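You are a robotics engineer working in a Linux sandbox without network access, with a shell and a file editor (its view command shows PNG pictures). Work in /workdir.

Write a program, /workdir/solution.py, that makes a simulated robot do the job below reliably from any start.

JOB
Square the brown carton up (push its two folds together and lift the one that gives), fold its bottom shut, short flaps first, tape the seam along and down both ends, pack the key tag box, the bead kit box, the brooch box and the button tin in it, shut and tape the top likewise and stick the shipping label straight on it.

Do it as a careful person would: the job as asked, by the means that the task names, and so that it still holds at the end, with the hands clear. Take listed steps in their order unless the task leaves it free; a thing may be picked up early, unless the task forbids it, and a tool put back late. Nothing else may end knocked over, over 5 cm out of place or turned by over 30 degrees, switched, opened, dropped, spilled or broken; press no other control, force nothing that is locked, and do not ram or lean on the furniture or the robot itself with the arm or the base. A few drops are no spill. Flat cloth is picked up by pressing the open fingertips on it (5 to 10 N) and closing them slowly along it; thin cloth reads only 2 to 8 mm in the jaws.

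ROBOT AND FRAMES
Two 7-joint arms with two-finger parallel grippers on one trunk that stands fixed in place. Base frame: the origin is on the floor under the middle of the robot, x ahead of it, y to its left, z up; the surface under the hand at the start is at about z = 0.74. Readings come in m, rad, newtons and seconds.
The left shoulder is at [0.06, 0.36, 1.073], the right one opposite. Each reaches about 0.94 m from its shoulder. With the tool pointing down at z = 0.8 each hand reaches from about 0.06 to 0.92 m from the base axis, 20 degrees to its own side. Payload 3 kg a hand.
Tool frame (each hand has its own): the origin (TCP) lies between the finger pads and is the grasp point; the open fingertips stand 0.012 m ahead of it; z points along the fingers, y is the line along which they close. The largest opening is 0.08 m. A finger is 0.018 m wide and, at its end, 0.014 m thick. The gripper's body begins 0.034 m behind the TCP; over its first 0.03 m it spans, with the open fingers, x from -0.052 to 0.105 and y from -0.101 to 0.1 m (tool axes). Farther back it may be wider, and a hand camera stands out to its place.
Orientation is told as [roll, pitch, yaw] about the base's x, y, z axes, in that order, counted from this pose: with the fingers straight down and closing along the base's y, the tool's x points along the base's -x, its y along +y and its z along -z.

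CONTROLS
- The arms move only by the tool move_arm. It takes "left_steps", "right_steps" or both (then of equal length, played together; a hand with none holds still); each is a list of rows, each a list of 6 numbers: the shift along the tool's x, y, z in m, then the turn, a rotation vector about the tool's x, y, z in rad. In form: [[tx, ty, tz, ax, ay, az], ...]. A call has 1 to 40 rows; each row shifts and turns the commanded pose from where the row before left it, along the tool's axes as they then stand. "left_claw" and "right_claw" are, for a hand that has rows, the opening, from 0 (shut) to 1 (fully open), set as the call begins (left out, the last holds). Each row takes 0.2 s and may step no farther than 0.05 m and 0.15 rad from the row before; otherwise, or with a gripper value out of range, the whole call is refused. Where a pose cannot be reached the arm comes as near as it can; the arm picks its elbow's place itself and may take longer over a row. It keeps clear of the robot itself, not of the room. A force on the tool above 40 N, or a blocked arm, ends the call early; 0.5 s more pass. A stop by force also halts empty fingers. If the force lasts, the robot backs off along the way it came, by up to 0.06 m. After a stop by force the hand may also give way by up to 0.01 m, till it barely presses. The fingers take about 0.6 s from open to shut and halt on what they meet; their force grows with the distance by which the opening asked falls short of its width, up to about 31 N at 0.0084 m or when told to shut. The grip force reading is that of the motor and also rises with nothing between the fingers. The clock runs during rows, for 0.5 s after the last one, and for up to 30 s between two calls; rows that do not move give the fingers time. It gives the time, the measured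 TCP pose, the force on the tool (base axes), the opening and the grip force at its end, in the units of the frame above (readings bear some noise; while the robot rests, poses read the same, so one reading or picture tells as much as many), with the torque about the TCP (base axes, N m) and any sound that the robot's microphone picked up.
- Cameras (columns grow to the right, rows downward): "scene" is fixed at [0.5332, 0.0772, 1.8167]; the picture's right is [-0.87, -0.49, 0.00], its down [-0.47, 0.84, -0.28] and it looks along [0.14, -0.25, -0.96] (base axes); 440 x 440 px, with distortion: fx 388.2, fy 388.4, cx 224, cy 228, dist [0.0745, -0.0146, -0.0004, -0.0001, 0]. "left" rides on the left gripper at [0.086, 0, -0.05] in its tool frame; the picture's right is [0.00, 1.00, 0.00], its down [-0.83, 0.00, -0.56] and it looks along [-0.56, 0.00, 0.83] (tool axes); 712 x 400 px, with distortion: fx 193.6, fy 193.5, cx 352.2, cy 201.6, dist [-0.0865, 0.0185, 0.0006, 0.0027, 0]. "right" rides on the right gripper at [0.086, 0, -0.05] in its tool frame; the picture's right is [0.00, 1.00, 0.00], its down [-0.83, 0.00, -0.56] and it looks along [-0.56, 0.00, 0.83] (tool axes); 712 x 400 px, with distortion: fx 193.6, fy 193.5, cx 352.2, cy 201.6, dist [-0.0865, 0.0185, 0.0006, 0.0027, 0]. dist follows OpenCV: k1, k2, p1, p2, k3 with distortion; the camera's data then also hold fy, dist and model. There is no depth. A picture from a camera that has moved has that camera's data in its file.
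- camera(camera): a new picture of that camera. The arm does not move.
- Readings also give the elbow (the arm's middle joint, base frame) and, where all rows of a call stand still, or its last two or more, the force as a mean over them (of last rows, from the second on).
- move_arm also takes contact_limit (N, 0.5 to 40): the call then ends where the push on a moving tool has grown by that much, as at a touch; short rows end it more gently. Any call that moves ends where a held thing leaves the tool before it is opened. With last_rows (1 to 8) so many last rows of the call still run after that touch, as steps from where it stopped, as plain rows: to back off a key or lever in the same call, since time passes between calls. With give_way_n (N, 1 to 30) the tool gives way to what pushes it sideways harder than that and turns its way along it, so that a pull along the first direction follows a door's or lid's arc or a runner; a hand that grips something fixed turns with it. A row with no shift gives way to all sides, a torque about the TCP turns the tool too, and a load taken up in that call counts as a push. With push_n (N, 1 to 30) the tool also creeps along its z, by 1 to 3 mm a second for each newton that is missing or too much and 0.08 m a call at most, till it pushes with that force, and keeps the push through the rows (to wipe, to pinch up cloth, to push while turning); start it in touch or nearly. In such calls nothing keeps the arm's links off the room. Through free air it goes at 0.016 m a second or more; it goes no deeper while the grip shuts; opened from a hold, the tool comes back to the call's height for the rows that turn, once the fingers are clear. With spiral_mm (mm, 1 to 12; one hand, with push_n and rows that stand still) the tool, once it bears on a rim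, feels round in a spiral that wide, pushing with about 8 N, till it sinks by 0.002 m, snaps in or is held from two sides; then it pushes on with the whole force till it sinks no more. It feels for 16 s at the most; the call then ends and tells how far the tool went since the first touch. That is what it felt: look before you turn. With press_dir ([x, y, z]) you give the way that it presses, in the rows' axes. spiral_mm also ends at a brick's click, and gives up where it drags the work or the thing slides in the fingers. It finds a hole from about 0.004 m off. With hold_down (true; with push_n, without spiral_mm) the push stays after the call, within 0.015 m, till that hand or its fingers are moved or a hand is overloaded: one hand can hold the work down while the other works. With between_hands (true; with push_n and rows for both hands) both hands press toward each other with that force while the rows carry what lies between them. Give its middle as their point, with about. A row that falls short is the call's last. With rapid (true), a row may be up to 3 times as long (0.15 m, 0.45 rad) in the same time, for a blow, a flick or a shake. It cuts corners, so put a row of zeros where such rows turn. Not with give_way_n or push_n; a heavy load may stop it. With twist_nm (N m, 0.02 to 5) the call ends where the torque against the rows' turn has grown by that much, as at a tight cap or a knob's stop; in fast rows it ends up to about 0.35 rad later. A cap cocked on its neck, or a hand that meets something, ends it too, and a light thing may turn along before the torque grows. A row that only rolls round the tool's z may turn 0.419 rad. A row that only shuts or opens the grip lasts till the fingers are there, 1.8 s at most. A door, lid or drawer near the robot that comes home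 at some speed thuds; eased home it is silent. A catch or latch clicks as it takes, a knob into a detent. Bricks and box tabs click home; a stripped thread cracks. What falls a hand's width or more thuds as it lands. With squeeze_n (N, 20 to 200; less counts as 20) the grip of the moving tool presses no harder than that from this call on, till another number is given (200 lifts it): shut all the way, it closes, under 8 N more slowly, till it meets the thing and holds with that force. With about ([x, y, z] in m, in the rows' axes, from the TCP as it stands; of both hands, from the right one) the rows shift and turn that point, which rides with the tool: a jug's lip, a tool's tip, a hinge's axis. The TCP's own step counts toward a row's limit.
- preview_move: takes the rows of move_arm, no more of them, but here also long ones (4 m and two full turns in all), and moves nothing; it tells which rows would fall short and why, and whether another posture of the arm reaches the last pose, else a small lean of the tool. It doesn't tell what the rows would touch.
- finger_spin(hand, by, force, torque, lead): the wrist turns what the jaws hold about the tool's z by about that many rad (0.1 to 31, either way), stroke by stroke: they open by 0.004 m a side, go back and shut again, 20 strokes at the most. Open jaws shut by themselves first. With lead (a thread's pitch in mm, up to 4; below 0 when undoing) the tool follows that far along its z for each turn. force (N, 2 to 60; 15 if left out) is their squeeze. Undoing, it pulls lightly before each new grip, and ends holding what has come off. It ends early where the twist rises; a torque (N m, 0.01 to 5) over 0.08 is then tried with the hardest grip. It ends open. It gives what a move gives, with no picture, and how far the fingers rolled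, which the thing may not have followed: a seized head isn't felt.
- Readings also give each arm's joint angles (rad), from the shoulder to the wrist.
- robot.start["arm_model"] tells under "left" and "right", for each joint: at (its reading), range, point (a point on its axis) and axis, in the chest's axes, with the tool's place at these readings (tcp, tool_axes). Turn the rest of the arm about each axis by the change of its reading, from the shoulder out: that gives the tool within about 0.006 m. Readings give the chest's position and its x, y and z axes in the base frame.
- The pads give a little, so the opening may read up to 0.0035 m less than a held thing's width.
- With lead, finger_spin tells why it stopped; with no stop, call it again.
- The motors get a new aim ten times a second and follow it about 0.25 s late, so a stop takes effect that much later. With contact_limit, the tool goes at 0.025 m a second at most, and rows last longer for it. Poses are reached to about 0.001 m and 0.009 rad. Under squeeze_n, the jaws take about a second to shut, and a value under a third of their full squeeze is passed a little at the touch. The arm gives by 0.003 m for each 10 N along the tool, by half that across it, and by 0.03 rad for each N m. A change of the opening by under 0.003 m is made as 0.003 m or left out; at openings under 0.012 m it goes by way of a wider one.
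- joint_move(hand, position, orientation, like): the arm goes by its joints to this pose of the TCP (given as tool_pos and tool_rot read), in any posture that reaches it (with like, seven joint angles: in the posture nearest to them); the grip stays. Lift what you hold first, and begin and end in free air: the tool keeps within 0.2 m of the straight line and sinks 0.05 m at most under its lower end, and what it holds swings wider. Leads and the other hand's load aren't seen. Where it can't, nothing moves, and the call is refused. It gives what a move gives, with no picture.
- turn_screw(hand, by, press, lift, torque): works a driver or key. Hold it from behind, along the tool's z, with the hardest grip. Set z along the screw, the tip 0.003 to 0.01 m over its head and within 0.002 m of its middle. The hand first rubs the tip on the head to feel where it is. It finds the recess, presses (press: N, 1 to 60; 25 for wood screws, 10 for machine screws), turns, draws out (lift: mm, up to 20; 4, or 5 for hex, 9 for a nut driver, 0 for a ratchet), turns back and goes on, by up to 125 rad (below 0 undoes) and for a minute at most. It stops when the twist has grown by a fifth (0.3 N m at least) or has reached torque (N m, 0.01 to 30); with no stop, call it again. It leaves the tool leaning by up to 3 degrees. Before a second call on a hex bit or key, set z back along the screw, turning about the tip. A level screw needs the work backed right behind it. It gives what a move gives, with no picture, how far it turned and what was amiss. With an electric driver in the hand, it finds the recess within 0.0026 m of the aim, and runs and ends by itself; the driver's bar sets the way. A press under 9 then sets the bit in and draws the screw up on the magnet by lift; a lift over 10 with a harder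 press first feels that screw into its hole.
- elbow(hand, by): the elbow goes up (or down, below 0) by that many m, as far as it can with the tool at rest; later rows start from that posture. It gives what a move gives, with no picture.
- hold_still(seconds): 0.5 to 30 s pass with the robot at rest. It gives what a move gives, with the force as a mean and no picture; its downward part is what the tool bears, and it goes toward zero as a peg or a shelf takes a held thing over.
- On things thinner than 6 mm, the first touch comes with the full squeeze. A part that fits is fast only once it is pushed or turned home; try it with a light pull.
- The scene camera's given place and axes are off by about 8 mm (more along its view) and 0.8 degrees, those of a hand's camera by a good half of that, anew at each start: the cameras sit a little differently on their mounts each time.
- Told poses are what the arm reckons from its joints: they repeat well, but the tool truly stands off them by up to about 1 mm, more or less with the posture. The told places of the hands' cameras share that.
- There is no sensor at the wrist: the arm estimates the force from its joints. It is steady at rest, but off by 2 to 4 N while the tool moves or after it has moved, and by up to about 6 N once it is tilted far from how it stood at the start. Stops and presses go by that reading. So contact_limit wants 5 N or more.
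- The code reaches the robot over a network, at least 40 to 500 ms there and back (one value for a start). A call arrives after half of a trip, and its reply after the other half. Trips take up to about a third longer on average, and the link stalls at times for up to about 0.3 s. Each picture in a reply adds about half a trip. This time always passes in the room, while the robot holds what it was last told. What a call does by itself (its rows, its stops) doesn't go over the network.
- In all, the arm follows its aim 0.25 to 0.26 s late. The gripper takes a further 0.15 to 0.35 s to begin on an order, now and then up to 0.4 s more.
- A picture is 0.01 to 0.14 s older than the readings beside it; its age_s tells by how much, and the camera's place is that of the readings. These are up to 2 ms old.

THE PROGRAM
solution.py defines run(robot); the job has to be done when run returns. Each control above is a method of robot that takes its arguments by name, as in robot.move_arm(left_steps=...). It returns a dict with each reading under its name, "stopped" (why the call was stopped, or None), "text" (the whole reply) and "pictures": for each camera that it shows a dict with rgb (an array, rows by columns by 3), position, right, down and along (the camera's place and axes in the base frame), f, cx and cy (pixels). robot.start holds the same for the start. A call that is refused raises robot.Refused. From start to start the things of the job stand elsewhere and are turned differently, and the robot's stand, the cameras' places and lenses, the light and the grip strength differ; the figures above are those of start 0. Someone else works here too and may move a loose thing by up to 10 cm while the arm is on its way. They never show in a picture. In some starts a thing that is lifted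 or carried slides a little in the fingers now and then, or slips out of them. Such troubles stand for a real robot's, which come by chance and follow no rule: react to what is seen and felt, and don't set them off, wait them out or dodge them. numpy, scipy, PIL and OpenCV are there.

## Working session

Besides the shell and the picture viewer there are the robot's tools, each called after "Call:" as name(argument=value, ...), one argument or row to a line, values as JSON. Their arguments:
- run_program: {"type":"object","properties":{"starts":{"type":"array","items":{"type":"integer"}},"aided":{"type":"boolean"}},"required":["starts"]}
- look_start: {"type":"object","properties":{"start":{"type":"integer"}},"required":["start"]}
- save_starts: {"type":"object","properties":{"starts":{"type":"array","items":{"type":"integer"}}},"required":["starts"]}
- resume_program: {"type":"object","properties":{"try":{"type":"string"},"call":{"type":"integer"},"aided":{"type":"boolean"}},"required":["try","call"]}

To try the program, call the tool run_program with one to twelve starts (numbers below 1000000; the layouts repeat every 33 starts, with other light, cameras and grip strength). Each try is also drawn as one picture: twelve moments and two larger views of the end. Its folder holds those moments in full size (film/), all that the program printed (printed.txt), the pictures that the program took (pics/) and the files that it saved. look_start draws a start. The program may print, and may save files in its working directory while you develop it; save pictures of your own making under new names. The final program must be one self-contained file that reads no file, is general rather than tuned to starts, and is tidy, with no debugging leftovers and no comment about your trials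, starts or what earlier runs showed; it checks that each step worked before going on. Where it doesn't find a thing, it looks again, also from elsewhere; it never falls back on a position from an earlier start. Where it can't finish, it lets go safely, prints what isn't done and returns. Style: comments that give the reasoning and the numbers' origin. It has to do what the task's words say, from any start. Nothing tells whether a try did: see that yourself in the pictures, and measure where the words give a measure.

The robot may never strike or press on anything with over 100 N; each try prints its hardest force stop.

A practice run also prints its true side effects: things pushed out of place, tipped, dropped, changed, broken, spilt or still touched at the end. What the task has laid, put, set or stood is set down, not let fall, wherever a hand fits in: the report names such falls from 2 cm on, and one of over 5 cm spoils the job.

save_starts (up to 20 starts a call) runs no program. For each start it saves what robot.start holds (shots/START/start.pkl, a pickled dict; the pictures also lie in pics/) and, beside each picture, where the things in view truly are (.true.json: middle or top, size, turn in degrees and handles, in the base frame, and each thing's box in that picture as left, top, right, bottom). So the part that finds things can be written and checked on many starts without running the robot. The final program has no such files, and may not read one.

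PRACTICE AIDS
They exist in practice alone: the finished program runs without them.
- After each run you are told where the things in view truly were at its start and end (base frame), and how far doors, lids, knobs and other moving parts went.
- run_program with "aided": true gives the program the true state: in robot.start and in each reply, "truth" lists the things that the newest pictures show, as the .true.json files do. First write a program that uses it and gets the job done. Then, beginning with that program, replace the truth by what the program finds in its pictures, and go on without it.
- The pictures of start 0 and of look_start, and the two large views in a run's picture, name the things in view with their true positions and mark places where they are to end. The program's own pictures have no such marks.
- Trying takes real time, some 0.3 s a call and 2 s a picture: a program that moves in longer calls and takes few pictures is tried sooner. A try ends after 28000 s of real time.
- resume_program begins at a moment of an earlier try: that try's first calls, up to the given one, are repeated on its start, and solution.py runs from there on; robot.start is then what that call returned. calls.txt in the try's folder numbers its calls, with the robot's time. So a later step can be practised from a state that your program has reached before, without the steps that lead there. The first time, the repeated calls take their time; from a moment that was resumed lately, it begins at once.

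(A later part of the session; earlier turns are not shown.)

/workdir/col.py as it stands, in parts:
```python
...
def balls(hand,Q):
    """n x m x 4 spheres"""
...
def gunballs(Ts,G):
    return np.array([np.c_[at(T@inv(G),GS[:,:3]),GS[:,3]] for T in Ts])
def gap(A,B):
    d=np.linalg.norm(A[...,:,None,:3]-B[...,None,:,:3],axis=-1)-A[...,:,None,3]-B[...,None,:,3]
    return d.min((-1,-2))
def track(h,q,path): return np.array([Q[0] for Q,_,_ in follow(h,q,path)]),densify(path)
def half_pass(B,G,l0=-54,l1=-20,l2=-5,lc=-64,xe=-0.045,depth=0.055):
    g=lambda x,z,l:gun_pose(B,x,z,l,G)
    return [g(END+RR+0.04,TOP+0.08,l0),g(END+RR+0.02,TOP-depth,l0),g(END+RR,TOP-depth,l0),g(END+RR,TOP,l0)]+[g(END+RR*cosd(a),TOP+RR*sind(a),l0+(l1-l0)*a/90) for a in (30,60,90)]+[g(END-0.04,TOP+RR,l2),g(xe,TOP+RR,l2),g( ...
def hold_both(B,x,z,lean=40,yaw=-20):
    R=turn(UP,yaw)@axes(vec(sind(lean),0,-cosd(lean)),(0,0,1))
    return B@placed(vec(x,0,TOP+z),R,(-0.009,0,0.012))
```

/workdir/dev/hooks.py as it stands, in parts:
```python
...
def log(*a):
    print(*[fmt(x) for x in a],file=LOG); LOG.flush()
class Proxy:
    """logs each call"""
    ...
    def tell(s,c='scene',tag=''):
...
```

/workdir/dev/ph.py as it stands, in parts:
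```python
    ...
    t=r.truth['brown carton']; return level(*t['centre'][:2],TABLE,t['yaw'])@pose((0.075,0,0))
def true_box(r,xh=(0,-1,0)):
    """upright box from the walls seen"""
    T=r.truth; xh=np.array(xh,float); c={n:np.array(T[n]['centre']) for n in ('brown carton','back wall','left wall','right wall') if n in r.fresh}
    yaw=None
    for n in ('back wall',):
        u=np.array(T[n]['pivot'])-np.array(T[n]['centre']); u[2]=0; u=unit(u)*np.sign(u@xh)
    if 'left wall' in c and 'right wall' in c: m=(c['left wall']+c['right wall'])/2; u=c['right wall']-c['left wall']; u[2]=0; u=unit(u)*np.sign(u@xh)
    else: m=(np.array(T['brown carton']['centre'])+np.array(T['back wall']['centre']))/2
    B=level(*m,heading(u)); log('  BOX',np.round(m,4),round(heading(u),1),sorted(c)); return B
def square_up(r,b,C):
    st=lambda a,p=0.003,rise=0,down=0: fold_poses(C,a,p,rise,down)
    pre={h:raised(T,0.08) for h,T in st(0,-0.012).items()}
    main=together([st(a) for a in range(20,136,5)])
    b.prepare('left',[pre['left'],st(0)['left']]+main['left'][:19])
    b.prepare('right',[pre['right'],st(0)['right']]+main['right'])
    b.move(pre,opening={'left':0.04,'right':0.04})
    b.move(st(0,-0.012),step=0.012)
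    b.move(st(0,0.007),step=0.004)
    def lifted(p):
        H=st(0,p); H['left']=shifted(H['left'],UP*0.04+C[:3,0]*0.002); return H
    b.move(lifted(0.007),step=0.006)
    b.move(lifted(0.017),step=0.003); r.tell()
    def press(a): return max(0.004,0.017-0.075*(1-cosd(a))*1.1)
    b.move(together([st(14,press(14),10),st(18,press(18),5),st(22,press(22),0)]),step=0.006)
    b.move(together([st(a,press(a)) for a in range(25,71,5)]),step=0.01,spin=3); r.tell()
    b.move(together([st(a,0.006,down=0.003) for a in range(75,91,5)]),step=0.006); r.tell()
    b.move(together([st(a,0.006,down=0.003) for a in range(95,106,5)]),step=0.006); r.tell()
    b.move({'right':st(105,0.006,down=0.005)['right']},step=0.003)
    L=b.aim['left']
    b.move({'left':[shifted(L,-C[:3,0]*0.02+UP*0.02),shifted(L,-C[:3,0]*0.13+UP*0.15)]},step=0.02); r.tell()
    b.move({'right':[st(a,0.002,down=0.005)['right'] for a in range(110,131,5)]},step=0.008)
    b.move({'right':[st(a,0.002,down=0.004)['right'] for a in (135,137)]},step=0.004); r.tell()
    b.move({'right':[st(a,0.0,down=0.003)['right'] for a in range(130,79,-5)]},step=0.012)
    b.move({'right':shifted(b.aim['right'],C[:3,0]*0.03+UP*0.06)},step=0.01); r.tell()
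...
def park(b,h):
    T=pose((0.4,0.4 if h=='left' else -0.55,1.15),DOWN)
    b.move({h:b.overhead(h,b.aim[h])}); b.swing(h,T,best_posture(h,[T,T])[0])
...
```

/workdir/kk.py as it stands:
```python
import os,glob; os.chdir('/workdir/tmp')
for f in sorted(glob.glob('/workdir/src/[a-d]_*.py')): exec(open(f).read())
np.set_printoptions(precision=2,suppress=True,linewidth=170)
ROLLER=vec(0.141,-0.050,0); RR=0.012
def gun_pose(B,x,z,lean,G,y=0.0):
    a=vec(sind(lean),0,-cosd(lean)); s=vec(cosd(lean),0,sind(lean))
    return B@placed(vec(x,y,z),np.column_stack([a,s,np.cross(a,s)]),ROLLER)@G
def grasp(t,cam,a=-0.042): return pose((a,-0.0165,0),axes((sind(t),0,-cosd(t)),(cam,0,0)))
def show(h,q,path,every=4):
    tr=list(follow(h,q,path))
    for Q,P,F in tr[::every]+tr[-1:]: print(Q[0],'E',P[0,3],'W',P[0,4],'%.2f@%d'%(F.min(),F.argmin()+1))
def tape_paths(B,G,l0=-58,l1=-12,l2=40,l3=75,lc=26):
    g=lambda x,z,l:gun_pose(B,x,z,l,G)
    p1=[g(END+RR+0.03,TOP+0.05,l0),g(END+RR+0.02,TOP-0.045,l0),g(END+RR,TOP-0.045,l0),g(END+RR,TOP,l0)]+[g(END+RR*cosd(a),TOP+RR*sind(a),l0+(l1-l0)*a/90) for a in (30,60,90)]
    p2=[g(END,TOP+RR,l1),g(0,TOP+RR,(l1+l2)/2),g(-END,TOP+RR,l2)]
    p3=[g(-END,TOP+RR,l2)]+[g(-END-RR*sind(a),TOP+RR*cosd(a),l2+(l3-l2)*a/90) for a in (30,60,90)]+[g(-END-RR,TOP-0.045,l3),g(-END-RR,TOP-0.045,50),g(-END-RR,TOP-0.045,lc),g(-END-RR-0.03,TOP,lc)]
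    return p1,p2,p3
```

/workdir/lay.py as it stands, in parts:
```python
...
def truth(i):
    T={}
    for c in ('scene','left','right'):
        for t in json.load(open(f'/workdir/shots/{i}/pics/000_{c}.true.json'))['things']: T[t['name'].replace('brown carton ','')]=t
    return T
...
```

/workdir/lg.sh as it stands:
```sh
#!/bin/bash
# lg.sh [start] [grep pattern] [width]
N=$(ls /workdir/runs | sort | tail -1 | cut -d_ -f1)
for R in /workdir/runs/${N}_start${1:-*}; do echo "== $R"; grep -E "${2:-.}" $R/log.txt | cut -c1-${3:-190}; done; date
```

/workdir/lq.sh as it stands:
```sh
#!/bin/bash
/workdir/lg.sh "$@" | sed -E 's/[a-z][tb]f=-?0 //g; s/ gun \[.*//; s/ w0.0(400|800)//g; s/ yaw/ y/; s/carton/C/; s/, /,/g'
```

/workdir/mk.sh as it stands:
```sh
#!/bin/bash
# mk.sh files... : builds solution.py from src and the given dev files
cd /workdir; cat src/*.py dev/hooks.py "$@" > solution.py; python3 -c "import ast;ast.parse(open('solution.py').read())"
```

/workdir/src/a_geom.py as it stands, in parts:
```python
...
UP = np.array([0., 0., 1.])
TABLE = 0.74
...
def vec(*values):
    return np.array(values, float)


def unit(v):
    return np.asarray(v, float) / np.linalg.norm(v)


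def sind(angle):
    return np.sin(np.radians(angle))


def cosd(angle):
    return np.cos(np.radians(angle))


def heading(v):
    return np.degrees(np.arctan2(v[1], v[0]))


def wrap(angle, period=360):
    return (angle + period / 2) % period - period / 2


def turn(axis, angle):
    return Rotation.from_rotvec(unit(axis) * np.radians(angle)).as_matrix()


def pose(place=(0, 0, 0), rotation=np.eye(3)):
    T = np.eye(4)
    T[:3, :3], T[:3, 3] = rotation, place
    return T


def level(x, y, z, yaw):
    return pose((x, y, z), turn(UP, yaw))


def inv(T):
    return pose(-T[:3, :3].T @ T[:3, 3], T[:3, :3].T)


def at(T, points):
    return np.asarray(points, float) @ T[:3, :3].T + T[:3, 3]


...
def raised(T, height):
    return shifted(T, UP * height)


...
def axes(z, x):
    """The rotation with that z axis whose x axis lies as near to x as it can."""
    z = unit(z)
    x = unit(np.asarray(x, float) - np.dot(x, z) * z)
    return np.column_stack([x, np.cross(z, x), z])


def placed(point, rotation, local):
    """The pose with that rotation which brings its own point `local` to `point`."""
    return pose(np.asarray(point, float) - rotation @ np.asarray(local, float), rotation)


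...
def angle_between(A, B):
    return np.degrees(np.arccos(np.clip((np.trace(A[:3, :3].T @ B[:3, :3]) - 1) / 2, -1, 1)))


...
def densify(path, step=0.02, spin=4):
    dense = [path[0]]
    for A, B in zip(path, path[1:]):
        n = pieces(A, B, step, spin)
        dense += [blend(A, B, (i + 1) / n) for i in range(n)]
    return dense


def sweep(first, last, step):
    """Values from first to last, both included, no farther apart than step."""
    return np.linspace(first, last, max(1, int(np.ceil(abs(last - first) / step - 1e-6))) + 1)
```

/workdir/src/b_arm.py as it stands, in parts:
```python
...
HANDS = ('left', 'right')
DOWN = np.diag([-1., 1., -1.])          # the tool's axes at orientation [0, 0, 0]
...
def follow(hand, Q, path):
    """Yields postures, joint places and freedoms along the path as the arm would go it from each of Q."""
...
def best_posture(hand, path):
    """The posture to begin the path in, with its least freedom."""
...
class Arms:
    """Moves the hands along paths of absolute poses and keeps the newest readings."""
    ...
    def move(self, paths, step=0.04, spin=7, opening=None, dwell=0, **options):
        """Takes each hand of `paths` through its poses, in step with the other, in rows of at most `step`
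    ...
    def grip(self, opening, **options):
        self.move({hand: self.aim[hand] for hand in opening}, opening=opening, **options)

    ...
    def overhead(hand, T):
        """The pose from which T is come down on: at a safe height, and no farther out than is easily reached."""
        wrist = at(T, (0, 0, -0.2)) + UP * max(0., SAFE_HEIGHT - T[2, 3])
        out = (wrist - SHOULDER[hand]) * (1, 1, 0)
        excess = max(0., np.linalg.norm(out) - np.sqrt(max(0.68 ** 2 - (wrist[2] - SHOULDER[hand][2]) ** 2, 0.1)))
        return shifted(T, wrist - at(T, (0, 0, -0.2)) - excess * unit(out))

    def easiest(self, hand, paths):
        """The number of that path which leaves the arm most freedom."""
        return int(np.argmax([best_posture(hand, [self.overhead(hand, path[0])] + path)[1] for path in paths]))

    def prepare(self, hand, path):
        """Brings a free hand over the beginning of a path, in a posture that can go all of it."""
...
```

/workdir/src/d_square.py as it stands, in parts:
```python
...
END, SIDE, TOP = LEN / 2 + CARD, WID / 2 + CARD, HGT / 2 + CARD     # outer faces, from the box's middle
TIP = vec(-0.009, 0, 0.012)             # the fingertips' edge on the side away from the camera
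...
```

View /workdir/tmp/a.png

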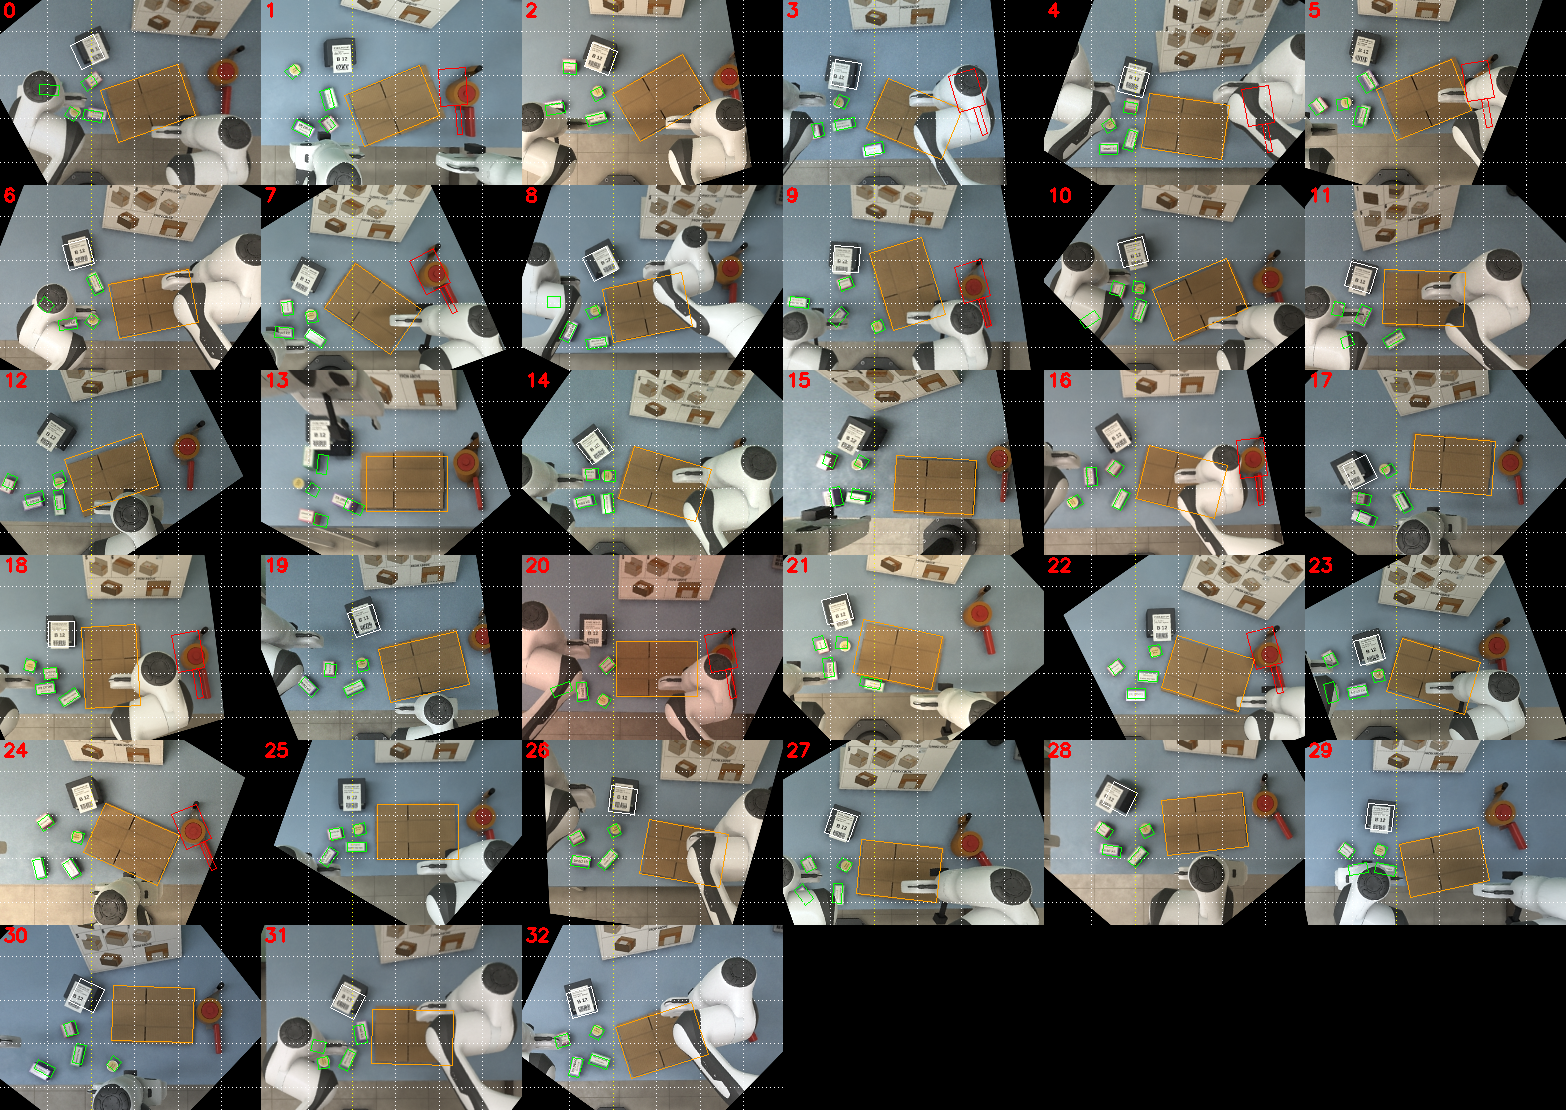

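```bash
cd /workdir; cat > tmp/s4.py <<'E'
exec(open('/workdir/col.py').read())
def side_pose(hand,F,half,beta,cam=1):
    e=1 if hand=='right' else -1
    return F@placed((e*half,0,TOP-0.025),axes((-e*sind(beta),0,-cosd(beta)),(-e*cam,0,0)),(0.009*cam,0,0.012))
for beta,cam in ((25,1),(40,1),(55,1),(15,-1),(30,-1)):
  print('beta',beta,cam)
  for cx,cy in ((0.6,-0.2),(0.68,-0.2),(0.62,-0.12),(0.68,-0.12)):
    s=''
    for a0,a1 in ((-35,-100),(-50,-115),(-60,-125),(-45,-135)):
        fs=[];cl=9
        for half,z in ((END,0.866),(SIDE,0.794),(END,0.794)):
            tr={}
            for h in HANDS:
                path=[side_pose(h,level(cx,cy,z,a),half,beta,cam) for a in sweep(a0,a1,5)]
                q,f=best_posture(h,[raised(path[0],0.1)]+path+[raised(path[-1],0.1)]); fs.append(f)
                if q is not None: tr[h]=balls(h,np.array([Q[0] for Q,_,_ in follow(h,q,[raised(path[0],0.1)]+path)]))
            if len(tr)==2:
                n=min(map(len,tr.values())); i=lambda v:np.linspace(0,len(v)-1,n).astype(int)
                cl=min(cl,gap(tr['left'][i(tr['left'])],tr['right'][i(tr['right'])]).min())
        s+=' | L%4d R%4d c%4d'%(100*max(-1,min(fs[0::2])),100*max(-1,min(fs[1::2])),cl*1000)
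    print(cx,cy,s)
E
OMP_NUM_THREADS=1 python3 tmp/s4.py
```

```text
beta 25 1
0.6 -0.2  | L -19 R  71 c  41 | L -56 R  53 c  41 | L -80 R  44 c  41 | L-100 R  27 c  41
0.68 -0.2  | L -31 R-100 c  41 | L -85 R  46 c  41 | L-100 R  32 c   1 | L-100 R  11 c  41
0.62 -0.12  | L -19 R  56 c  41 | L -51 R  43 c  41 | L   0 R  29 c  41 | L-100 R   2 c  41
0.68 -0.12  | L -32 R-100 c  41 | L -68 R  39 c  41 | L-100 R  19 c  41 | L-100 R  -9 c  36
beta 40 1
0.6 -0.2  | L  -2 R  43 c  99 | L   0 R  53 c  99 | L  20 R  43 c  99 | L-100 R  35 c  93
0.68 -0.2  | L -41 R-100 c9000 | L   0 R-100 c  99 | L-100 R  52 c  99 | L-100 R-100 c  99
0.62 -0.12  | L  11 R  14 c  99 | L  24 R  58 c  99 | L  36 R  50 c  99 | L -12 R  44 c  99
0.68 -0.12  | L   0 R-100 c9000 | L  18 R   3 c  99 | L-100 R  56 c  99 | L-100 R-100 c  90
beta 55 1
0.6 -0.2  | L -51 R-100 c 157 | L   5 R  52 c 147 | L  27 R  40 c 157 | L-100 R  33 c 142
0.68 -0.2  | L -13 R-100 c9000 | L -42 R-100 c 136 | L-100 R  25 c 157 | L-100 R-100 c9000
0.62 -0.12  | L-100 R-100 c  62 | L  17 R  48 c 157 | L  39 R  48 c 157 | L-100 R  25 c 153
0.68 -0.12  | L  -6 R-100 c9000 | L  28 R-100 c 156 | L-100 R  34 c 154 | L-100 R-100 c9000
beta 15 -1
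0.6 -0.2  | L  66 R  69 c  57 | L  65 R  54 c 108 | L  45 R  48 c 108 | L  -7 R  39 c 108
0.68 -0.2  | L  50 R  35 c  96 | L-100 R  65 c 108 | L-100 R  72 c 108 | L-100 R  56 c  98
0.62 -0.12  | L  72 R  75 c 101 | L  76 R  63 c 108 | L  63 R  55 c 108 | L  35 R  48 c 108
0.68 -0.12  | L  70 R  23 c 108 | L  44 R  61 c 108 | L  -5 R  75 c 108 | L-100 R  50 c 104
beta 30 -1
0.6 -0.2  | L  47 R  66 c 145 | L  45 R  53 c 149 | L  45 R  44 c 149 | L-100 R  36 c 149
0.68 -0.2  | L  48 R-100 c 149 | L  -2 R  35 c 149 | L-100 R  65 c 149 | L-100 R  11 c 123
0.62 -0.12  | L  45 R  45 c 149 | L  43 R  59 c 149 | L  56 R  51 c 149 | L  12 R  43 c 149
0.68 -0.12  | L  47 R-100 c 149 | L  46 R  34 c 149 | L-100 R  66 c 149 | L-100 R   6 c 140
```

```bash
cd /workdir; cat > tmp/s4.py <<'E'
exec(open('/workdir/col.py').read())
def side_pose(hand,F,half,beta,tilt):
    e=1 if hand=='right' else -1
    return F@placed((e*half,0,TOP-0.03),turn((1,0,0),tilt)@axes((-e*sind(beta),0,-cosd(beta)),(e,0,0)),TIP)
for beta in (20,27):
  print('beta',beta)
  for cx,cy in ((0.6,-0.2),(0.65,-0.24),(0.69,-0.2),(0.62,-0.12),(0.69,-0.12)):
    s=''
    for a0,a1 in ((-30,-120),(-38,-128),(-45,-135)):
        fs=[];ts=[]
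        for half,z in ((SIDE,0.866),(SIDE,0.794),(END,0.794)):
            for h in HANDS:
                o=[]
                for tilt in (-22,0,22):
                    path=[side_pose(h,level(cx,cy,z,a),half,beta,tilt) for a in sweep(a0,a1,5)]
                    o.append(best_posture(h,[raised(path[0],0.06)]+path+[raised(path[-1],0.06)])[1])
                fs.append(max(o)); ts.append('-0+'[np.argmax(o)])
        s+=' | L%4d R%4d (end L%4d R%4d) %s'%(*[100*max(-1,v) for v in (min(fs[0],fs[2]),min(fs[1],fs[3]),fs[4],fs[5])],''.join(ts))
    print(cx,cy,s)
E
OMP_NUM_THREADS=1 python3 tmp/s4.py
```

```text
beta 20
0.6 -0.2  | L  54 R  65 (end L  51 R  51) 0-+-+0 | L  49 R  70 (end L  43 R  59) +-+-0- | L  43 R  62 (end L  38 R  56) +-+-+-
0.65 -0.24  | L  41 R  71 (end L  38 R  55) +0+0+0 | L  35 R  65 (end L  36 R  60) +0+0+0 | L  28 R  60 (end L  18 R  56) +0+0+0
0.69 -0.2  | L  41 R  55 (end L  37 R  49) ++++++ | L  36 R  51 (end L  30 R  39) +0+0++ | L  10 R  63 (end L -21 R  49) +0+0+0
0.62 -0.12  | L  59 R  65 (end L  57 R  61) +00000 | L  58 R  59 (end L  56 R  54) 000000 | L  52 R  57 (end L  43 R  50) +000+0
0.69 -0.12  | L  49 R  45 (end L  45 R  47) ++++++ | L  43 R  48 (end L  40 R  41) +++0++ | L  39 R  56 (end L  35 R  43) +0+0+0
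beta 27
0.6 -0.2  | L  43 R  53 (end L  41 R  51) 00+0+0 | L  39 R  59 (end L  37 R  46) +-0-00 | L  31 R  57 (end L  28 R  52) +-+-+-
0.65 -0.24  | L  30 R  59 (end L  32 R  56) +++0++ | L  28 R  63 (end L  24 R  56) +0+0++ | L  15 R  57 (end L  -4 R  56) +0+0+0
0.69 -0.2  | L  30 R  55 (end L  29 R  26) ++++++ | L  25 R  47 (end L  19 R  51) ++++++ | L -39 R  49 (end L-100 R  42) +0+0++
0.62 -0.12  | L  47 R  62 (end L  41 R  53) 00000+ | L  50 R  57 (end L  44 R  55) 000000 | L  43 R  52 (end L  32 R  53) +00000
0.69 -0.12  | L  35 R  47 (end L  31 R  24) ++++++ | L  30 R  36 (end L  25 R  30) ++++++ | L  27 R  43 (end L  21 R  28) +0+0++
```

```bash
cd /workdir; cat > tmp/s5.py <<'E'
exec(open('/workdir/col.py').read())
G=grasp(28,1,-0.04)
for cx,cy,psi in ((0.62,-0.2,-55),(0.68,-0.17,-58),(0.6,-0.12,-50)):
  for z in (0.866,0.794):
    B=level(cx,cy,z,psi); P=half_pass(B,G); s=''
    for gx,gy,gyaw in ((0.6,-0.58,10),(0.75,-0.4,25),(0.72,-0.6,0),(0.65,-0.45,-4)):
        H=level(gx,gy,TABLE+0.029,gyaw)@G
        up=raised(H,0.25); app=raised(P[0],max(0,1.05-P[0][2,3]))
        path=[raised(H,0.1),H,up,app]+P+[raised(P[-1],0.03),app,up,H,raised(H,0.1)]
        q,f=best_posture('right',path); s+=' %.2f(%d)'%(f,angle_between(H,P[0]))
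        D=densify([up,app]); tip=np.array([at(T@inv(G),ROLLER) for T in D]); s+=' zmin%.2f'%tip[:,2].min()
    print(cx,cy,psi,z,'%.2f'%best_posture('right',P)[1],s)
print(tip[::5]); print(P[0][:3,3],P[2][:3,3],P[-2][:3,3])
# left hold
for cx,cy,psi in ((0.62,-0.2,-55),(0.68,-0.17,-58),(0.6,-0.12,-50),(0.68,-0.24,-60)):
  for z in (0.866,0.794):
    B=level(cx,cy,z,psi); P=half_pass(B,G); q,f=best_posture('right',P); Q,Ts=track('right',q,P); RB=np.concatenate([balls('right',Q),gunballs(Ts,G)],1); s=''
    for lean,yaw in ((40,0),(40,-20),(50,0),(30,0)):
        L=hold_both(B,-0.085,0,lean,yaw); path=[raised(L,0.15),L]; q,f=best_posture('left',path); QL,_=track('left',q,path)
        s+=' | %.2f gap %.3f'%(f,gap(balls('left',QL[-1:]),RB).min())
    print(cx,cy,psi,z,s)
E
OMP_NUM_THREADS=1 python3 tmp/s5.py
```

```text
0.62 -0.2 -55 0.866 0.59  0.13(159) zmin1.00 0.17(149) zmin1.00 -0.13(166) zmin1.00 -0.04(169) zmin1.00
0.62 -0.2 -55 0.794 0.68  0.12(159) zmin0.97 0.17(149) zmin0.97 -0.13(166) zmin0.97 -0.03(169) zmin0.97
0.68 -0.17 -58 0.866 0.64  0.12(157) zmin1.00 0.17(147) zmin1.00 -0.13(164) zmin1.00 -0.03(167) zmin1.00
0.68 -0.17 -58 0.794 0.40  0.12(157) zmin0.97 0.17(147) zmin0.97 -0.14(164) zmin0.97 -0.03(167) zmin0.97
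0.6 -0.12 -50 0.866 0.51  0.13(163) zmin1.00 0.17(152) zmin1.00 -0.13(170) zmin1.00 -0.03(172) zmin1.00
0.6 -0.12 -50 0.794 0.63  0.12(163) zmin0.97 0.17(152) zmin0.97 -0.13(170) zmin0.97 -0.03(172) zmin0.97
[[ 0.79 -0.51  1.02]
 [ 0.81 -0.45  1.06]
 [ 0.82 -0.39  1.09]
 [ 0.81 -0.33  1.1 ]
 [ 0.8  -0.28  1.11]
 [ 0.77 -0.24  1.09]
 [ 0.74 -0.22  1.07]
 [ 0.72 -0.22  1.04]
 [ 0.71 -0.23  1.  ]]
[ 0.81 -0.37  1.01] [ 0.79 -0.34  0.87] [ 0.69 -0.22  0.91]
0.62 -0.2 -55 0.866  | 0.80 gap 0.007 | 0.49 gap 0.008 | 0.75 gap 0.021 | 0.85 gap -0.014
0.62 -0.2 -55 0.794  | 0.78 gap 0.007 | 0.49 gap 0.008 | 0.58 gap 0.021 | 0.83 gap -0.014
0.68 -0.17 -58 0.866  | 0.73 gap 0.007 | 0.25 gap 0.008 | 0.65 gap 0.021 | 0.61 gap -0.014
0.68 -0.17 -58 0.794  | 0.69 gap 0.007 | 0.37 gap 0.008 | 0.58 gap 0.021 | 0.61 gap -0.014
0.6 -0.12 -50 0.866  | 0.74 gap 0.007 | 0.61 gap 0.008 | 0.37 gap 0.021 | 0.81 gap -0.014
0.6 -0.12 -50 0.794  | 0.66 gap 0.007 | 0.61 gap 0.008 | 0.43 gap 0.021 | 0.79 gap -0.014
0.68 -0.24 -60 0.866  | 0.61 gap 0.007 | 0.24 gap 0.008 | 0.59 gap 0.021 | 0.61 gap -0.014
0.68 -0.24 -60 0.794  | 0.61 gap 0.007 | 0.31 gap 0.008 | 0.45 gap 0.021 | 0.61 gap -0.014
```

```bash
cd /workdir; cat > tmp/s5.py <<'E'
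exec(open('/workdir/col.py').read())
for t,cam in ((28,1),(18,1),(18,-1),(10,-1)):
 G=grasp(t,cam,-0.04); print(t,cam)
 for cx,cy,psi in ((0.62,-0.2,-52),(0.68,-0.17,-55),(0.6,-0.12,-47)):
  for z in (0.866,0.794):
    B=level(cx,cy,z,psi); P=half_pass(B,G,l2=-12); s=''
    for gx,gy,gyaw in ((0.6,-0.58,10),(0.75,-0.4,25),(0.72,-0.6,0),(0.65,-0.45,-4)):
        H=level(gx,gy,TABLE+0.029,gyaw)@G
        up=raised(H,0.25); app=raised(P[0],max(0,1.05-P[0][2,3]))
        path=[raised(H,0.1),H,up,app]+P+[raised(P[-1],0.03),app,up,H,raised(H,0.1)]
        q,f=best_posture('right',path); F=np.array([F[0] for _,_,F in follow('right',q,path)]); s+=' %.2f@%d,%d%%'%(f,F.min(0).argmin()+1,100*F.min(1).argmin()/len(F))
    print(cx,cy,psi,z,'%.2f'%best_posture('right',P)[1],s)
E
OMP_NUM_THREADS=1 python3 tmp/s5.py
```

```text
28 1
0.62 -0.2 -52 0.866 0.72  0.13@7,10% 0.17@7,10% -0.13@7,9% -0.04@6,9%
0.62 -0.2 -52 0.794 0.72  0.13@7,10% 0.17@7,10% -0.13@7,89% -0.03@6,9%
0.68 -0.17 -55 0.866 0.59  0.13@7,10% 0.17@7,10% -0.13@7,10% -0.03@6,9%
0.68 -0.17 -55 0.794 0.60  0.12@7,10% 0.17@7,10% -0.13@7,89% -0.03@6,9%
0.6 -0.12 -47 0.866 0.70  0.13@7,10% 0.17@7,10% -0.13@7,9% -0.03@6,9%
0.6 -0.12 -47 0.794 0.73  0.12@7,9% 0.17@7,10% -0.13@7,89% -0.03@6,9%
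18 1
0.62 -0.2 -52 0.866 0.71  0.13@7,10% 0.03@7,10% -0.06@7,9% -0.20@8,50%
0.62 -0.2 -52 0.794 0.67  0.13@7,10% 0.03@7,10% -0.06@7,9% -0.25@6,9%
0.68 -0.17 -55 0.866 0.66  0.13@7,10% 0.03@7,10% -0.06@7,10% -0.18@2,50%
0.68 -0.17 -55 0.794 0.56  0.13@7,89% 0.03@7,89% -0.06@7,89% -0.25@6,89%
0.6 -0.12 -47 0.866 0.74  0.13@7,10% 0.03@7,10% -0.06@7,9% -0.25@6,89%
0.6 -0.12 -47 0.794 0.59  0.13@7,9% 0.03@7,10% -0.06@7,9% -0.25@6,89%
18 -1
0.62 -0.2 -52 0.866 0.00  -0.00@2,37% -0.01@2,37% -0.10@2,37% -0.39@2,38%
0.62 -0.2 -52 0.794 0.12  -0.17@2,38% -0.15@2,37% -0.24@2,38% -0.91@5,58%
0.68 -0.17 -55 0.866 -0.02  0.01@7,37% -0.08@2,37% -0.26@2,38% -0.36@2,38%
0.68 -0.17 -55 0.794 0.00  -0.13@2,38% -0.12@7,37% -0.25@13,18% -0.93@2,51%
0.6 -0.12 -47 0.866 0.00  -0.09@7,45% -0.04@2,37% -0.11@2,38% -0.91@2,50%
0.6 -0.12 -47 0.794 0.12  -0.09@2,38% -0.19@2,38% -0.36@13,48% -1.01@2,51%
10 -1
0.62 -0.2 -52 0.866 0.12  -0.27@13,47% -0.33@13,20% -0.40@2,38% -0.58@5,57%
0.62 -0.2 -52 0.794 0.24  -0.24@2,38% -0.31@2,37% -0.82@5,58% -0.68@5,58%
0.68 -0.17 -55 0.866 0.12  -0.40@13,28% -0.23@2,37% -0.60@13,20% -0.62@5,57%
0.68 -0.17 -55 0.794 0.24  -0.38@13,19% -0.46@2,38% -0.59@13,71% -0.72@5,58%
0.6 -0.12 -47 0.866 0.12  -0.17@2,37% -0.20@13,20% -0.81@2,50% -0.65@5,57%
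0.6 -0.12 -47 0.794 0.24  -0.52@13,28% -0.35@2,38% -0.86@5,58% -0.74@5,58%
```

```bash
cd /workdir; cat > tmp/s5.py <<'E'
exec(open('/workdir/col.py').read())
G=grasp(28,1,-0.04)
B=level(0.62,-0.2,0.866,-52); P=half_pass(B,G,l2=-12); q,f=best_posture('right',P); show('right',q,P,8)
for gx,gy,gyaw in ((0.6,-0.58,10),(0.75,-0.4,25),(0.72,-0.6,0),(0.65,-0.45,-4)):
    H=level(gx,gy,TABLE+0.029,gyaw)@G; path=[raised(H,0.3),H]; q,f=best_posture('right',path); print(q,f)
    up=raised(H,0.27); app=raised(P[0],max(0,1.05-P[0][2,3]))
    out=[]
    for mid in (-60,-90,-120):
        M=level(0.7,-0.45,1.08,gyaw+mid)@G
        for name,m in (('cw',M),('ccw',level(0.7,-0.45,1.08,gyaw-mid)@G)):
            path=[raised(H,0.1),H,up,m,app]+P+[raised(P[-1],0.03),app,m,up,H,raised(H,0.1)]
            out.append('%s%d %.2f'%(name,mid,best_posture('right',path)[1]))
    print(out)
E
OMP_NUM_THREADS=1 python3 tmp/s5.py
```

```text
[-0.51  0.69  0.21  1.35  1.26  1.25 -0.97] E [ 0.3  -0.47  1.26] W [ 0.66 -0.59  1.17] 0.75@4
[-0.5   0.78  0.23  1.52  1.34  1.15 -1.23] E [ 0.31 -0.48  1.24] W [ 0.65 -0.56  1.05] 0.72@13
[-0.45  0.44  0.25  1.76  1.34  0.98 -1.38] E [ 0.25 -0.43  1.33] W [ 0.61 -0.5   1.17] 0.86@13
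[-0.35  0.09  0.34  2.09  1.52  0.67 -1.73] E [ 0.17 -0.37  1.38] W [ 0.53 -0.37  1.23] 0.82@13
[-0.28 -0.04  0.4   2.28  1.71  0.65 -1.71] E [ 0.13 -0.35  1.39] W [ 0.48 -0.31  1.21] 0.75@4
[-0.39  0.29  0.31  2.12  1.61  1.01 -1.39] E [ 0.22 -0.4   1.35] W [ 0.54 -0.41  1.13] 0.90@13
[-0.45  0.36  0.27  1.95  1.52  1.17 -1.11] E [ 0.24 -0.42  1.34] W [ 0.57 -0.47  1.15] 0.92@13
[-2.1   1.    1.75  2.27 -1.01  0.85 -3.16] 0.4597195100213519
['cw-60 0.16', 'ccw-60 0.46', 'cw-90 0.20', 'ccw-90 0.46', 'cw-120 0.20', 'ccw-120 -0.90']
[-1.41  0.93  1.52  1.92 -0.96  0.84 -3.16] 0.4551252188930266
['cw-60 0.43', 'ccw-60 0.13', 'cw-90 0.43', 'ccw-90 0.30', 'cw-120 0.43', 'ccw-120 -10.15']
[-1.65  0.76  1.42  1.93 -0.87  0.72 -3.04] 0.47073972954126797
['cw-60 0.44', 'ccw-60 -0.17', 'cw-90 0.43', 'ccw-90 -0.17', 'cw-120 0.43', 'ccw-120 -0.16']
[-1.9   0.72  1.79  2.32 -1.08  0.72 -2.55] 0.5915666789209023
['cw-60 0.23', 'ccw-60 -0.10', 'cw-90 0.20', 'ccw-90 -0.04', 'cw-120 0.17', 'ccw-120 -0.10']
```

```bash
cd /workdir; cat >> src/d_square.py <<'E'


def spin_pose(hand, frame, reach):
    """A hand with its open fingertips against the wall that lies `reach` to its side of the frame. It leans
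    outward, to keep its body off the box, and toward the robot, to reach round far enough."""
    end = 1 if hand == 'right' else -1
    rotation = turn((1, 0, 0), 20) @ axes((-end * sind(25), 0, -cosd(25)), (end, 0, 0))
    return frame @ placed((end * reach, 0, TOP - 0.03), rotation, TIP)


def hold_pose(box, height):
    """The left hand with one finger on each long flap, leaning away from where the gun comes."""
    return box @ placed((-0.09, 0, TOP + height), axes((sind(45), 0, -cosd(45)), UP), TIP)


# The gun's frame lies in its middle: x from the handle to the roller, z up while it lies on the table.
# It is taken next to the roll, where the roller has the least leverage on the grip.
GUN_GRIP = pose((-0.04, -0.0165, 0), axes((sind(28), 0, -cosd(28)), (1, 0, 0)))
ROLLER, ROLLER_RADIUS, GUN_MIDDLE = vec(0.141, -0.05, 0), 0.012, 0.029


def gun_pose(box, x, z, lean):
    """The hand that holds the gun with its roller at x and z of the box, and its handle `lean` ahead."""
    rotation = axes((0, -1, 0), (sind(lean), 0, -cosd(lean)))
    return box @ placed((x, 0, z), rotation, ROLLER) @ GUN_GRIP
E
cat >> dev/ph.py <<'E'
def true_gun(r):
    t=r.truth['red tape gun']; return level(*t['centre'][:2],TABLE+GUN_MIDDLE,t['yaw'])
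def spin_box(r,b,box,goal,by):
    """turn by `by` degrees (negative)"""
    done=0.
    while abs(by-done)>1:
        now=level(*(box[:3,3]+(goal[:3,3]-box[:3,3])*done/by),heading(box[:3,0])+done)
        psi=heading(now[:3,0]); first=wrap(psi+77,90)-77
        if by<0 and first<-119: first+=90
        if by>0 and first>-35: first-=90
        reach=END if round((first-psi)/90)%2==0 else SIDE
        part=np.clip(by-done,-122-first,-32-first)
        way=[level(*(box[:3,3]+(goal[:3,3]-box[:3,3])*(done+a)/by),first+a) for a in sweep(0,part,6)]
        P={h:[raised(spin_pose(h,way[0],reach+0.025),0.07),spin_pose(h,way[0],reach+0.025)]+[spin_pose(h,F,reach-0.004) for F in way]+[spin_pose(h,way[-1],reach+0.025),raised(spin_pose(h,way[-1],reach+0.025),0.07)] for h in HANDS}
        for h in HANDS: b.prepare(h,P[h])
        b.move({h:P[h][:2] for h in HANDS},opening={h:0.06 for h in HANDS},step=0.03)
        b.move({h:P[h][2] for h in HANDS},step=0.006)
        b.move({h:P[h][3:-2] for h in HANDS},step=0.02,spin=6)
        b.move({h:P[h][-2:] for h in HANDS},step=0.015); r.tell()
        done+=part
RR=ROLLER_RADIUS
def pass_path(B,l0=-54,l1=-20,l2=-10,lc=-64,xe=-0.045,depth=0.055):
    g=lambda x,z,l:gun_pose(B,x,z,l)
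    return [g(END+RR+0.04,TOP+0.08,l0),g(END+RR+0.02,TOP-depth,l0),g(END+RR,TOP-depth,l0),g(END+RR,TOP,l0)]+[g(END+RR*cosd(a),TOP+RR*sind(a),l0+(l1-l0)*a/90) for a in (30,60,90)]+[g(END-0.04,TOP+RR,l2),g(xe,TOP+RR,l2),g(xe,TOP+RR,lc),g(xe+0.03,TOP+0.08,lc)]
def take_gun(r,b,gun,P):
    H=gun@GUN_GRIP; up=raised(H,0.27); app=raised(P[0],max(0,1.05-P[0][2,3]))
    ways=[[up,level(0.7,-0.45,1.08,heading(gun[:3,0])+m)@GUN_GRIP,app] for m in (-70,0,60)]
    opts=[[raised(H,0.1),H]+w+P+w[::-1]+[H] for w in ways]
    i=b.easiest('right',opts); b.prepare('right',opts[i]); log('way',i)
    b.move({'right':raised(H,0.07)},opening={'right':0.05})
    b.move({'right':H},step=0.015); b.grip({'right':0})
    b.move({'right':raised(H,0.03)},step=0.01)
    b.move({'right':ways[i]},step=0.03,spin=6); r.tell()
    return ways[i]
E
cat > dev/x7.py <<'E'
def run(robot):
    r=Proxy(robot,86); b=Arms(r)
    b.move({'right':raised(b.aim['right'],0.1)}); park(b,'right')
    r.tell(); B=true_box(r); gun=true_gun(r)
    goal=level(0.63,-0.2,0.866,-53)
    spin_box(r,b,B,goal,-53-heading(B[:3,0])); 
    b.move({'left':b.overhead('left',b.aim['left'])})
    B=true_box(r)
    take_gun(r,b,gun,pass_path(B))
    b.prepare('left',[hold_pose(B,0.08),hold_pose(B,0)])
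    b.move({'left':hold_pose(B,0.07)},opening={'left':0.08})
    b.move({'left':hold_pose(B,-0.002)},step=0.008); r.tell()
    b.move({'left':hold_pose(B,-0.007)},step=0.008); r.tell()
    P=pass_path(B)
    b.move({'right':P[:2]},step=0.02); r.tell('right'); r.tell('left')
E
./mk.sh dev/ph.py dev/x7.py; tail -2 runs/069_start15/calls.txt
```

```text
85 151.2 s move_arm
86 151.3 s camera
```

Call:
resume_program(
  try="069_start15",
  call=86,
  aided=true,
)

```text
start 15: the program crashed; ended at 160 s after 4 calls; force stops 0; side effects: none; picture: runs/070_start15/film.png
truly, at the start (base frame, m): brown carton middle [0.623, -0.202, 0.742], turned -93.0 degrees; key tag box middle [0.573, 0.063, 0.754], turned 80.0 degrees; brown carton inside top [0.578, -0.2, 0.818], turned -93.0 degrees; bead kit box middle [0.567, 0.178, 0.757], turned 12.0 degrees; brooch box middle [0.735, 0.208, 0.756], turned -22.0 degrees; button tin middle [0.725, 0.06, 0.754], turned 59.0 degrees; shipping label middle [0.835, 0.037, 0.815], turned -117.0 degrees; brown carton left wall middle [0.624, -0.167, 0.748], turned to 2.0 degrees (shut 90.0, open 0.0); brown carton left bottom flap middle [0.539, -0.163, 0.748], turned to 0.0 degrees (shut 90.0, open 0.0); brown carton front bottom flap middle [0.534, -0.198, 0.742], turned to 0.0 degrees (shut 90.0, open 0.0); brown carton back wall middle [0.616, -0.351, 0.751], turned to 178.0 degrees (shut 90.0, open 0.0); brown carton left top flap middle [0.709, -0.17, 0.748], turned to 0.0 degrees (shut 90.0, open 0.0); brown carton front top flap middle [0.711, -0.205, 0.742], turned to 0.0 degrees (shut 90.0, open 0.0); brown carton back bottom flap middle [0.527, -0.347, 0.751], turned to 0.0 degrees (shut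 90.0, open 0.0); brown carton back top flap middle [0.705, -0.355, 0.751], turned to 0.0 degrees (shut 90.0, open 0.0); brown carton right wall middle [0.614, -0.387, 0.744], turned to 2.0 degrees (shut 90.0, open 0.0)
truly, at the end (base frame, m): brown carton middle [0.57, -0.229, 0.866], turned -82.0 degrees; key tag box middle [0.573, 0.063, 0.754], turned 80.0 degrees; brown carton inside top [0.646, -0.218, 0.911], turned -82.0 degrees; bead kit box middle [0.567, 0.178, 0.757], turned 12.0 degrees; brooch box middle [0.735, 0.208, 0.756], turned -22.0 degrees; button tin middle [0.725, 0.06, 0.754], turned 59.0 degrees; shipping label middle [0.835, 0.037, 0.815], turned -117.0 degrees; brown carton front bottom flap middle [0.597, -0.225, 0.944], turned to 45.5 degrees (shut 90.0, open 0.0); brown carton right bottom flap middle [0.658, -0.293, 0.914], turned to 88.3 degrees (shut 90.0, open 0.0); brown carton right wall middle [0.662, -0.331, 0.866], turned to 88.1 degrees (shut 90.0, open 0.0)
truly, parts that move: brown carton left wall turns from 90 (shut) to 0 (open) degrees: 2 at the start, 2 to 89.7 on the way, 88.1 at the end; brown carton left bottom flap turns from 90 (shut) to 0 (open) degrees: 0 at the start, 0 to 147.6 on the way, 88.3 at the end; brown carton front bottom flap turns from 90 (shut) to 0 (open) degrees: 0 at the start, 0 to 90.3 on the way, 45.5 at the end; brown carton back wall turns from 90 (shut) to 0 (open) degrees: 178 at the start, 90.3 to 178 on the way, 91.9 at the end; brown carton left top flap turns from 90 (shut) to 0 (open) degrees: 0 at the start, 0 to 0 on the way, -0 at the end; brown carton front top flap turns from 90 (shut) to 0 (open) degrees: 0 at the start, 0 to 1.7 on the way, 1.7 at the end; brown carton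 back bottom flap turns from 90 (shut) to 0 (open) degrees: 0 at the start, 0 to 90.3 on the way, 45.1 at the end; brown carton back top flap turns from 90 (shut) to 0 (open) degrees: 0 at the start, 0 to 1.7 on the way, 1.7 at the end
Traceback (most recent call last):
  File "solution.py", line 568, in run
    r.tell(); B=true_box(r); gun=true_gun(r)
                                 ~~~~~~~~^^^
  File "solution.py", line 532, in true_gun
    t=r.truth['red tape gun']; return level(*t['centre'][:2],TABLE+GUN_MIDDLE,t['yaw'])
      ~~~~~~~^^^^^^^^^^^^^^^^
KeyError: 'red tape gun'
```

```bash
cd /workdir; ./lq.sh
```

```text
== /workdir/runs/070_start15
#87 t153  R [0.603 -0.226 1.091] F[-0.5 0.6 0.5] w0.0505 
#88 t153  R [0.603 -0.226 1.101] F[-0.3 0.9 0.8] w0.0505 
#89 t160 joint_move R [0.4 -0.55 1.15] F[0.6 0 1.6] w0.0505 q[0.65 -0.93 -0.85 2.35 -0.64 1.53 0.09] 
  TRUTH#90  fbf=46 rbf=88 rw=88 C [0.57,-0.229,0.866] y -82.0 tilt 90
  BOX [0.6465 -0.221 0.866] -83.2 ['brown C','right wall']
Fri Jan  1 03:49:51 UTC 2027
```

```bash
cd /workdir; python3 - <<'E'
s=open('dev/ph.py').read()
i=s.index('def true_box'); j=s.index('def square_up')
s=s[:i]+'''def true_box(r,xh=(0.3,-1,0)):
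    """upright box from the walls seen"""
    T={}; xh=np.array(xh,float)
    for cam in ('scene','right','left'):
        r.camera(camera=cam); T.update({n:r.truth[n] for n in r.fresh})
        if 'back wall' in T and 'brown carton' in T: break
    c={n:np.array(T[n]['centre']) for n in ('brown carton','back wall','left wall','right wall') if n in T}
    if 'back wall' in T: u=np.array(T['back wall']['pivot'])-c['back wall']
    else: u=turn(UP,T['brown carton']['yaw'])[:,0]
    u[2]=0; u=unit(u)*np.sign(u@xh)
    if 'brown carton' in c and 'back wall' in c: m=(c['brown carton']+c['back wall'])/2
    elif 'left wall' in c and 'right wall' in c: m=(c['left wall']+c['right wall'])/2
    else: m=np.array(T['inside']['top']); m[2]=c['brown carton'][2]
    B=level(*m,heading(u)); log('  BOX',np.round(m,4),round(heading(u),1),sorted(c)); return B
'''+s[j:]
s=s.replace('''def true_gun(r):
    t=''','''def true_gun(r,b):
    T=level(0.55,-0.5,1.05,150)@pose(rotation=DOWN); b.prepare('right',[T,T]); b.move({'right':T}); r.tell('right')
    t=''')
open('dev/ph.py','w').write(s)
E
sed -i "s/; park(b,'right')//; s/r.tell(); B=true_box(r); gun=true_gun(r)/B=true_box(r); gun=true_gun(r,b)/" dev/x7.py; ./mk.sh dev/ph.py dev/x7.py
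```

```text
(no output)
```

Call:
resume_program(
  try="069_start15",
  call=86,
  aided=true,
)

```text
start 15: the program ran to its end; ended at 207 s after 32 calls; force stops 0; side effects: order carton back bottom is still touched; order carton front bottom is still touched; order tape gun is still touched; picture: runs/071_start15/film.png
truly, at the start (base frame, m): brown carton middle [0.623, -0.202, 0.742], turned -93.0 degrees; key tag box middle [0.573, 0.063, 0.754], turned 80.0 degrees; brown carton inside top [0.578, -0.2, 0.818], turned -93.0 degrees; bead kit box middle [0.567, 0.178, 0.757], turned 12.0 degrees; brooch box middle [0.735, 0.208, 0.756], turned -22.0 degrees; button tin middle [0.725, 0.06, 0.754], turned 59.0 degrees; shipping label middle [0.835, 0.037, 0.815], turned -117.0 degrees; brown carton left wall middle [0.624, -0.167, 0.748], turned to 2.0 degrees (shut 90.0, open 0.0); brown carton left bottom flap middle [0.539, -0.163, 0.748], turned to 0.0 degrees (shut 90.0, open 0.0); brown carton front bottom flap middle [0.534, -0.198, 0.742], turned to 0.0 degrees (shut 90.0, open 0.0); brown carton back wall middle [0.616, -0.351, 0.751], turned to 178.0 degrees (shut 90.0, open 0.0); brown carton left top flap middle [0.709, -0.17, 0.748], turned to 0.0 degrees (shut 90.0, open 0.0); brown carton front top flap middle [0.711, -0.205, 0.742], turned to 0.0 degrees (shut 90.0, open 0.0); brown carton back bottom flap middle [0.527, -0.347, 0.751], turned to 0.0 degrees (shut 90.0, open 0.0); brown carton back top flap middle [0.705, -0.355, 0.751], turned to 0.0 degrees (shut 90.0, open 0.0); brown carton right wall middle [0.614, -0.387, 0.744], turned to 2.0 degrees (shut 90.0, open 0.0)
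truly, at the end (base frame, m): brown carton middle [0.568, -0.245, 0.866], turned -51.0 degrees; key tag box middle [0.573, 0.063, 0.754], turned 80.0 degrees; brown carton inside top [0.628, -0.197, 0.911], turned -51.0 degrees; bead kit box middle [0.567, 0.178, 0.757], turned 12.0 degrees; brooch box middle [0.735, 0.208, 0.756], turned -22.0 degrees; button tin middle [0.725, 0.06, 0.754], turned 59.0 degrees; shipping label middle [0.835, 0.037, 0.815], turned -117.0 degrees; brown carton left bottom flap middle [0.582, -0.142, 0.913], turned to 89.7 degrees (shut 90.0, open 0.0); red tape gun middle [0.807, -0.426, 0.906], turned 129.0 degrees; brown carton left wall middle [0.559, -0.112, 0.866], turned to 88.0 degrees (shut 90.0, open 0.0); brown carton front bottom flap middle [0.598, -0.221, 0.917], turned to 90.0 degrees (shut 90.0, open 0.0); brown carton back bottom flap middle [0.661, -0.177, 0.917], turned to 90.0 degrees (shut 90.0, open 0.0); brown carton back wall middle [0.691, -0.153, 0.866], turned to 92.0 degrees (shut 90.0, open 0.0); brown carton right bottom flap middle [0.677, -0.255, 0.913], turned to 89.7 degrees (shut 90.0, open 0.0); brown carton front top flap middle [0.568, -0.245, 0.778], turned to 0.8 degrees (shut 90.0, open 0.0); brown carton right wall middle [0.7, -0.286, 0.866], turned to 88.0 degrees (shut 90.0, open 0.0)
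truly, parts that move: brown carton left wall turns from 90 (shut) to 0 (open) degrees: 2 at the start, 2 to 88.1 on the way, 88 at the end; brown carton left bottom flap turns from 90 (shut) to 0 (open) degrees: 0 at the start, 0 to 89.7 on the way, 89.7 at the end; brown carton front bottom flap turns from 90 (shut) to 0 (open) degrees: 0 at the start, 0 to 90 on the way, 90 at the end; brown carton back wall turns from 90 (shut) to 0 (open) degrees: 178 at the start, 91.9 to 178 on the way, 92 at the end; brown carton left top flap turns from 90 (shut) to 0 (open) degrees: 0 at the start, 0 to 0 on the way, -0 at the end; brown carton front top flap turns from 90 (shut) to 0 (open) degrees: 0 at the start, 0 to 1.7 on the way, 0.8 at the end; brown carton back bottom flap turns from 90 (shut) to 0 (open) degrees: 0 at the start, 0 to 90 on the way, 90 at the end; brown carton back top flap turns from 90 (shut) to 0 (open) degrees: 0 at the start, 0 to 1 on the way, 1 at the end
```

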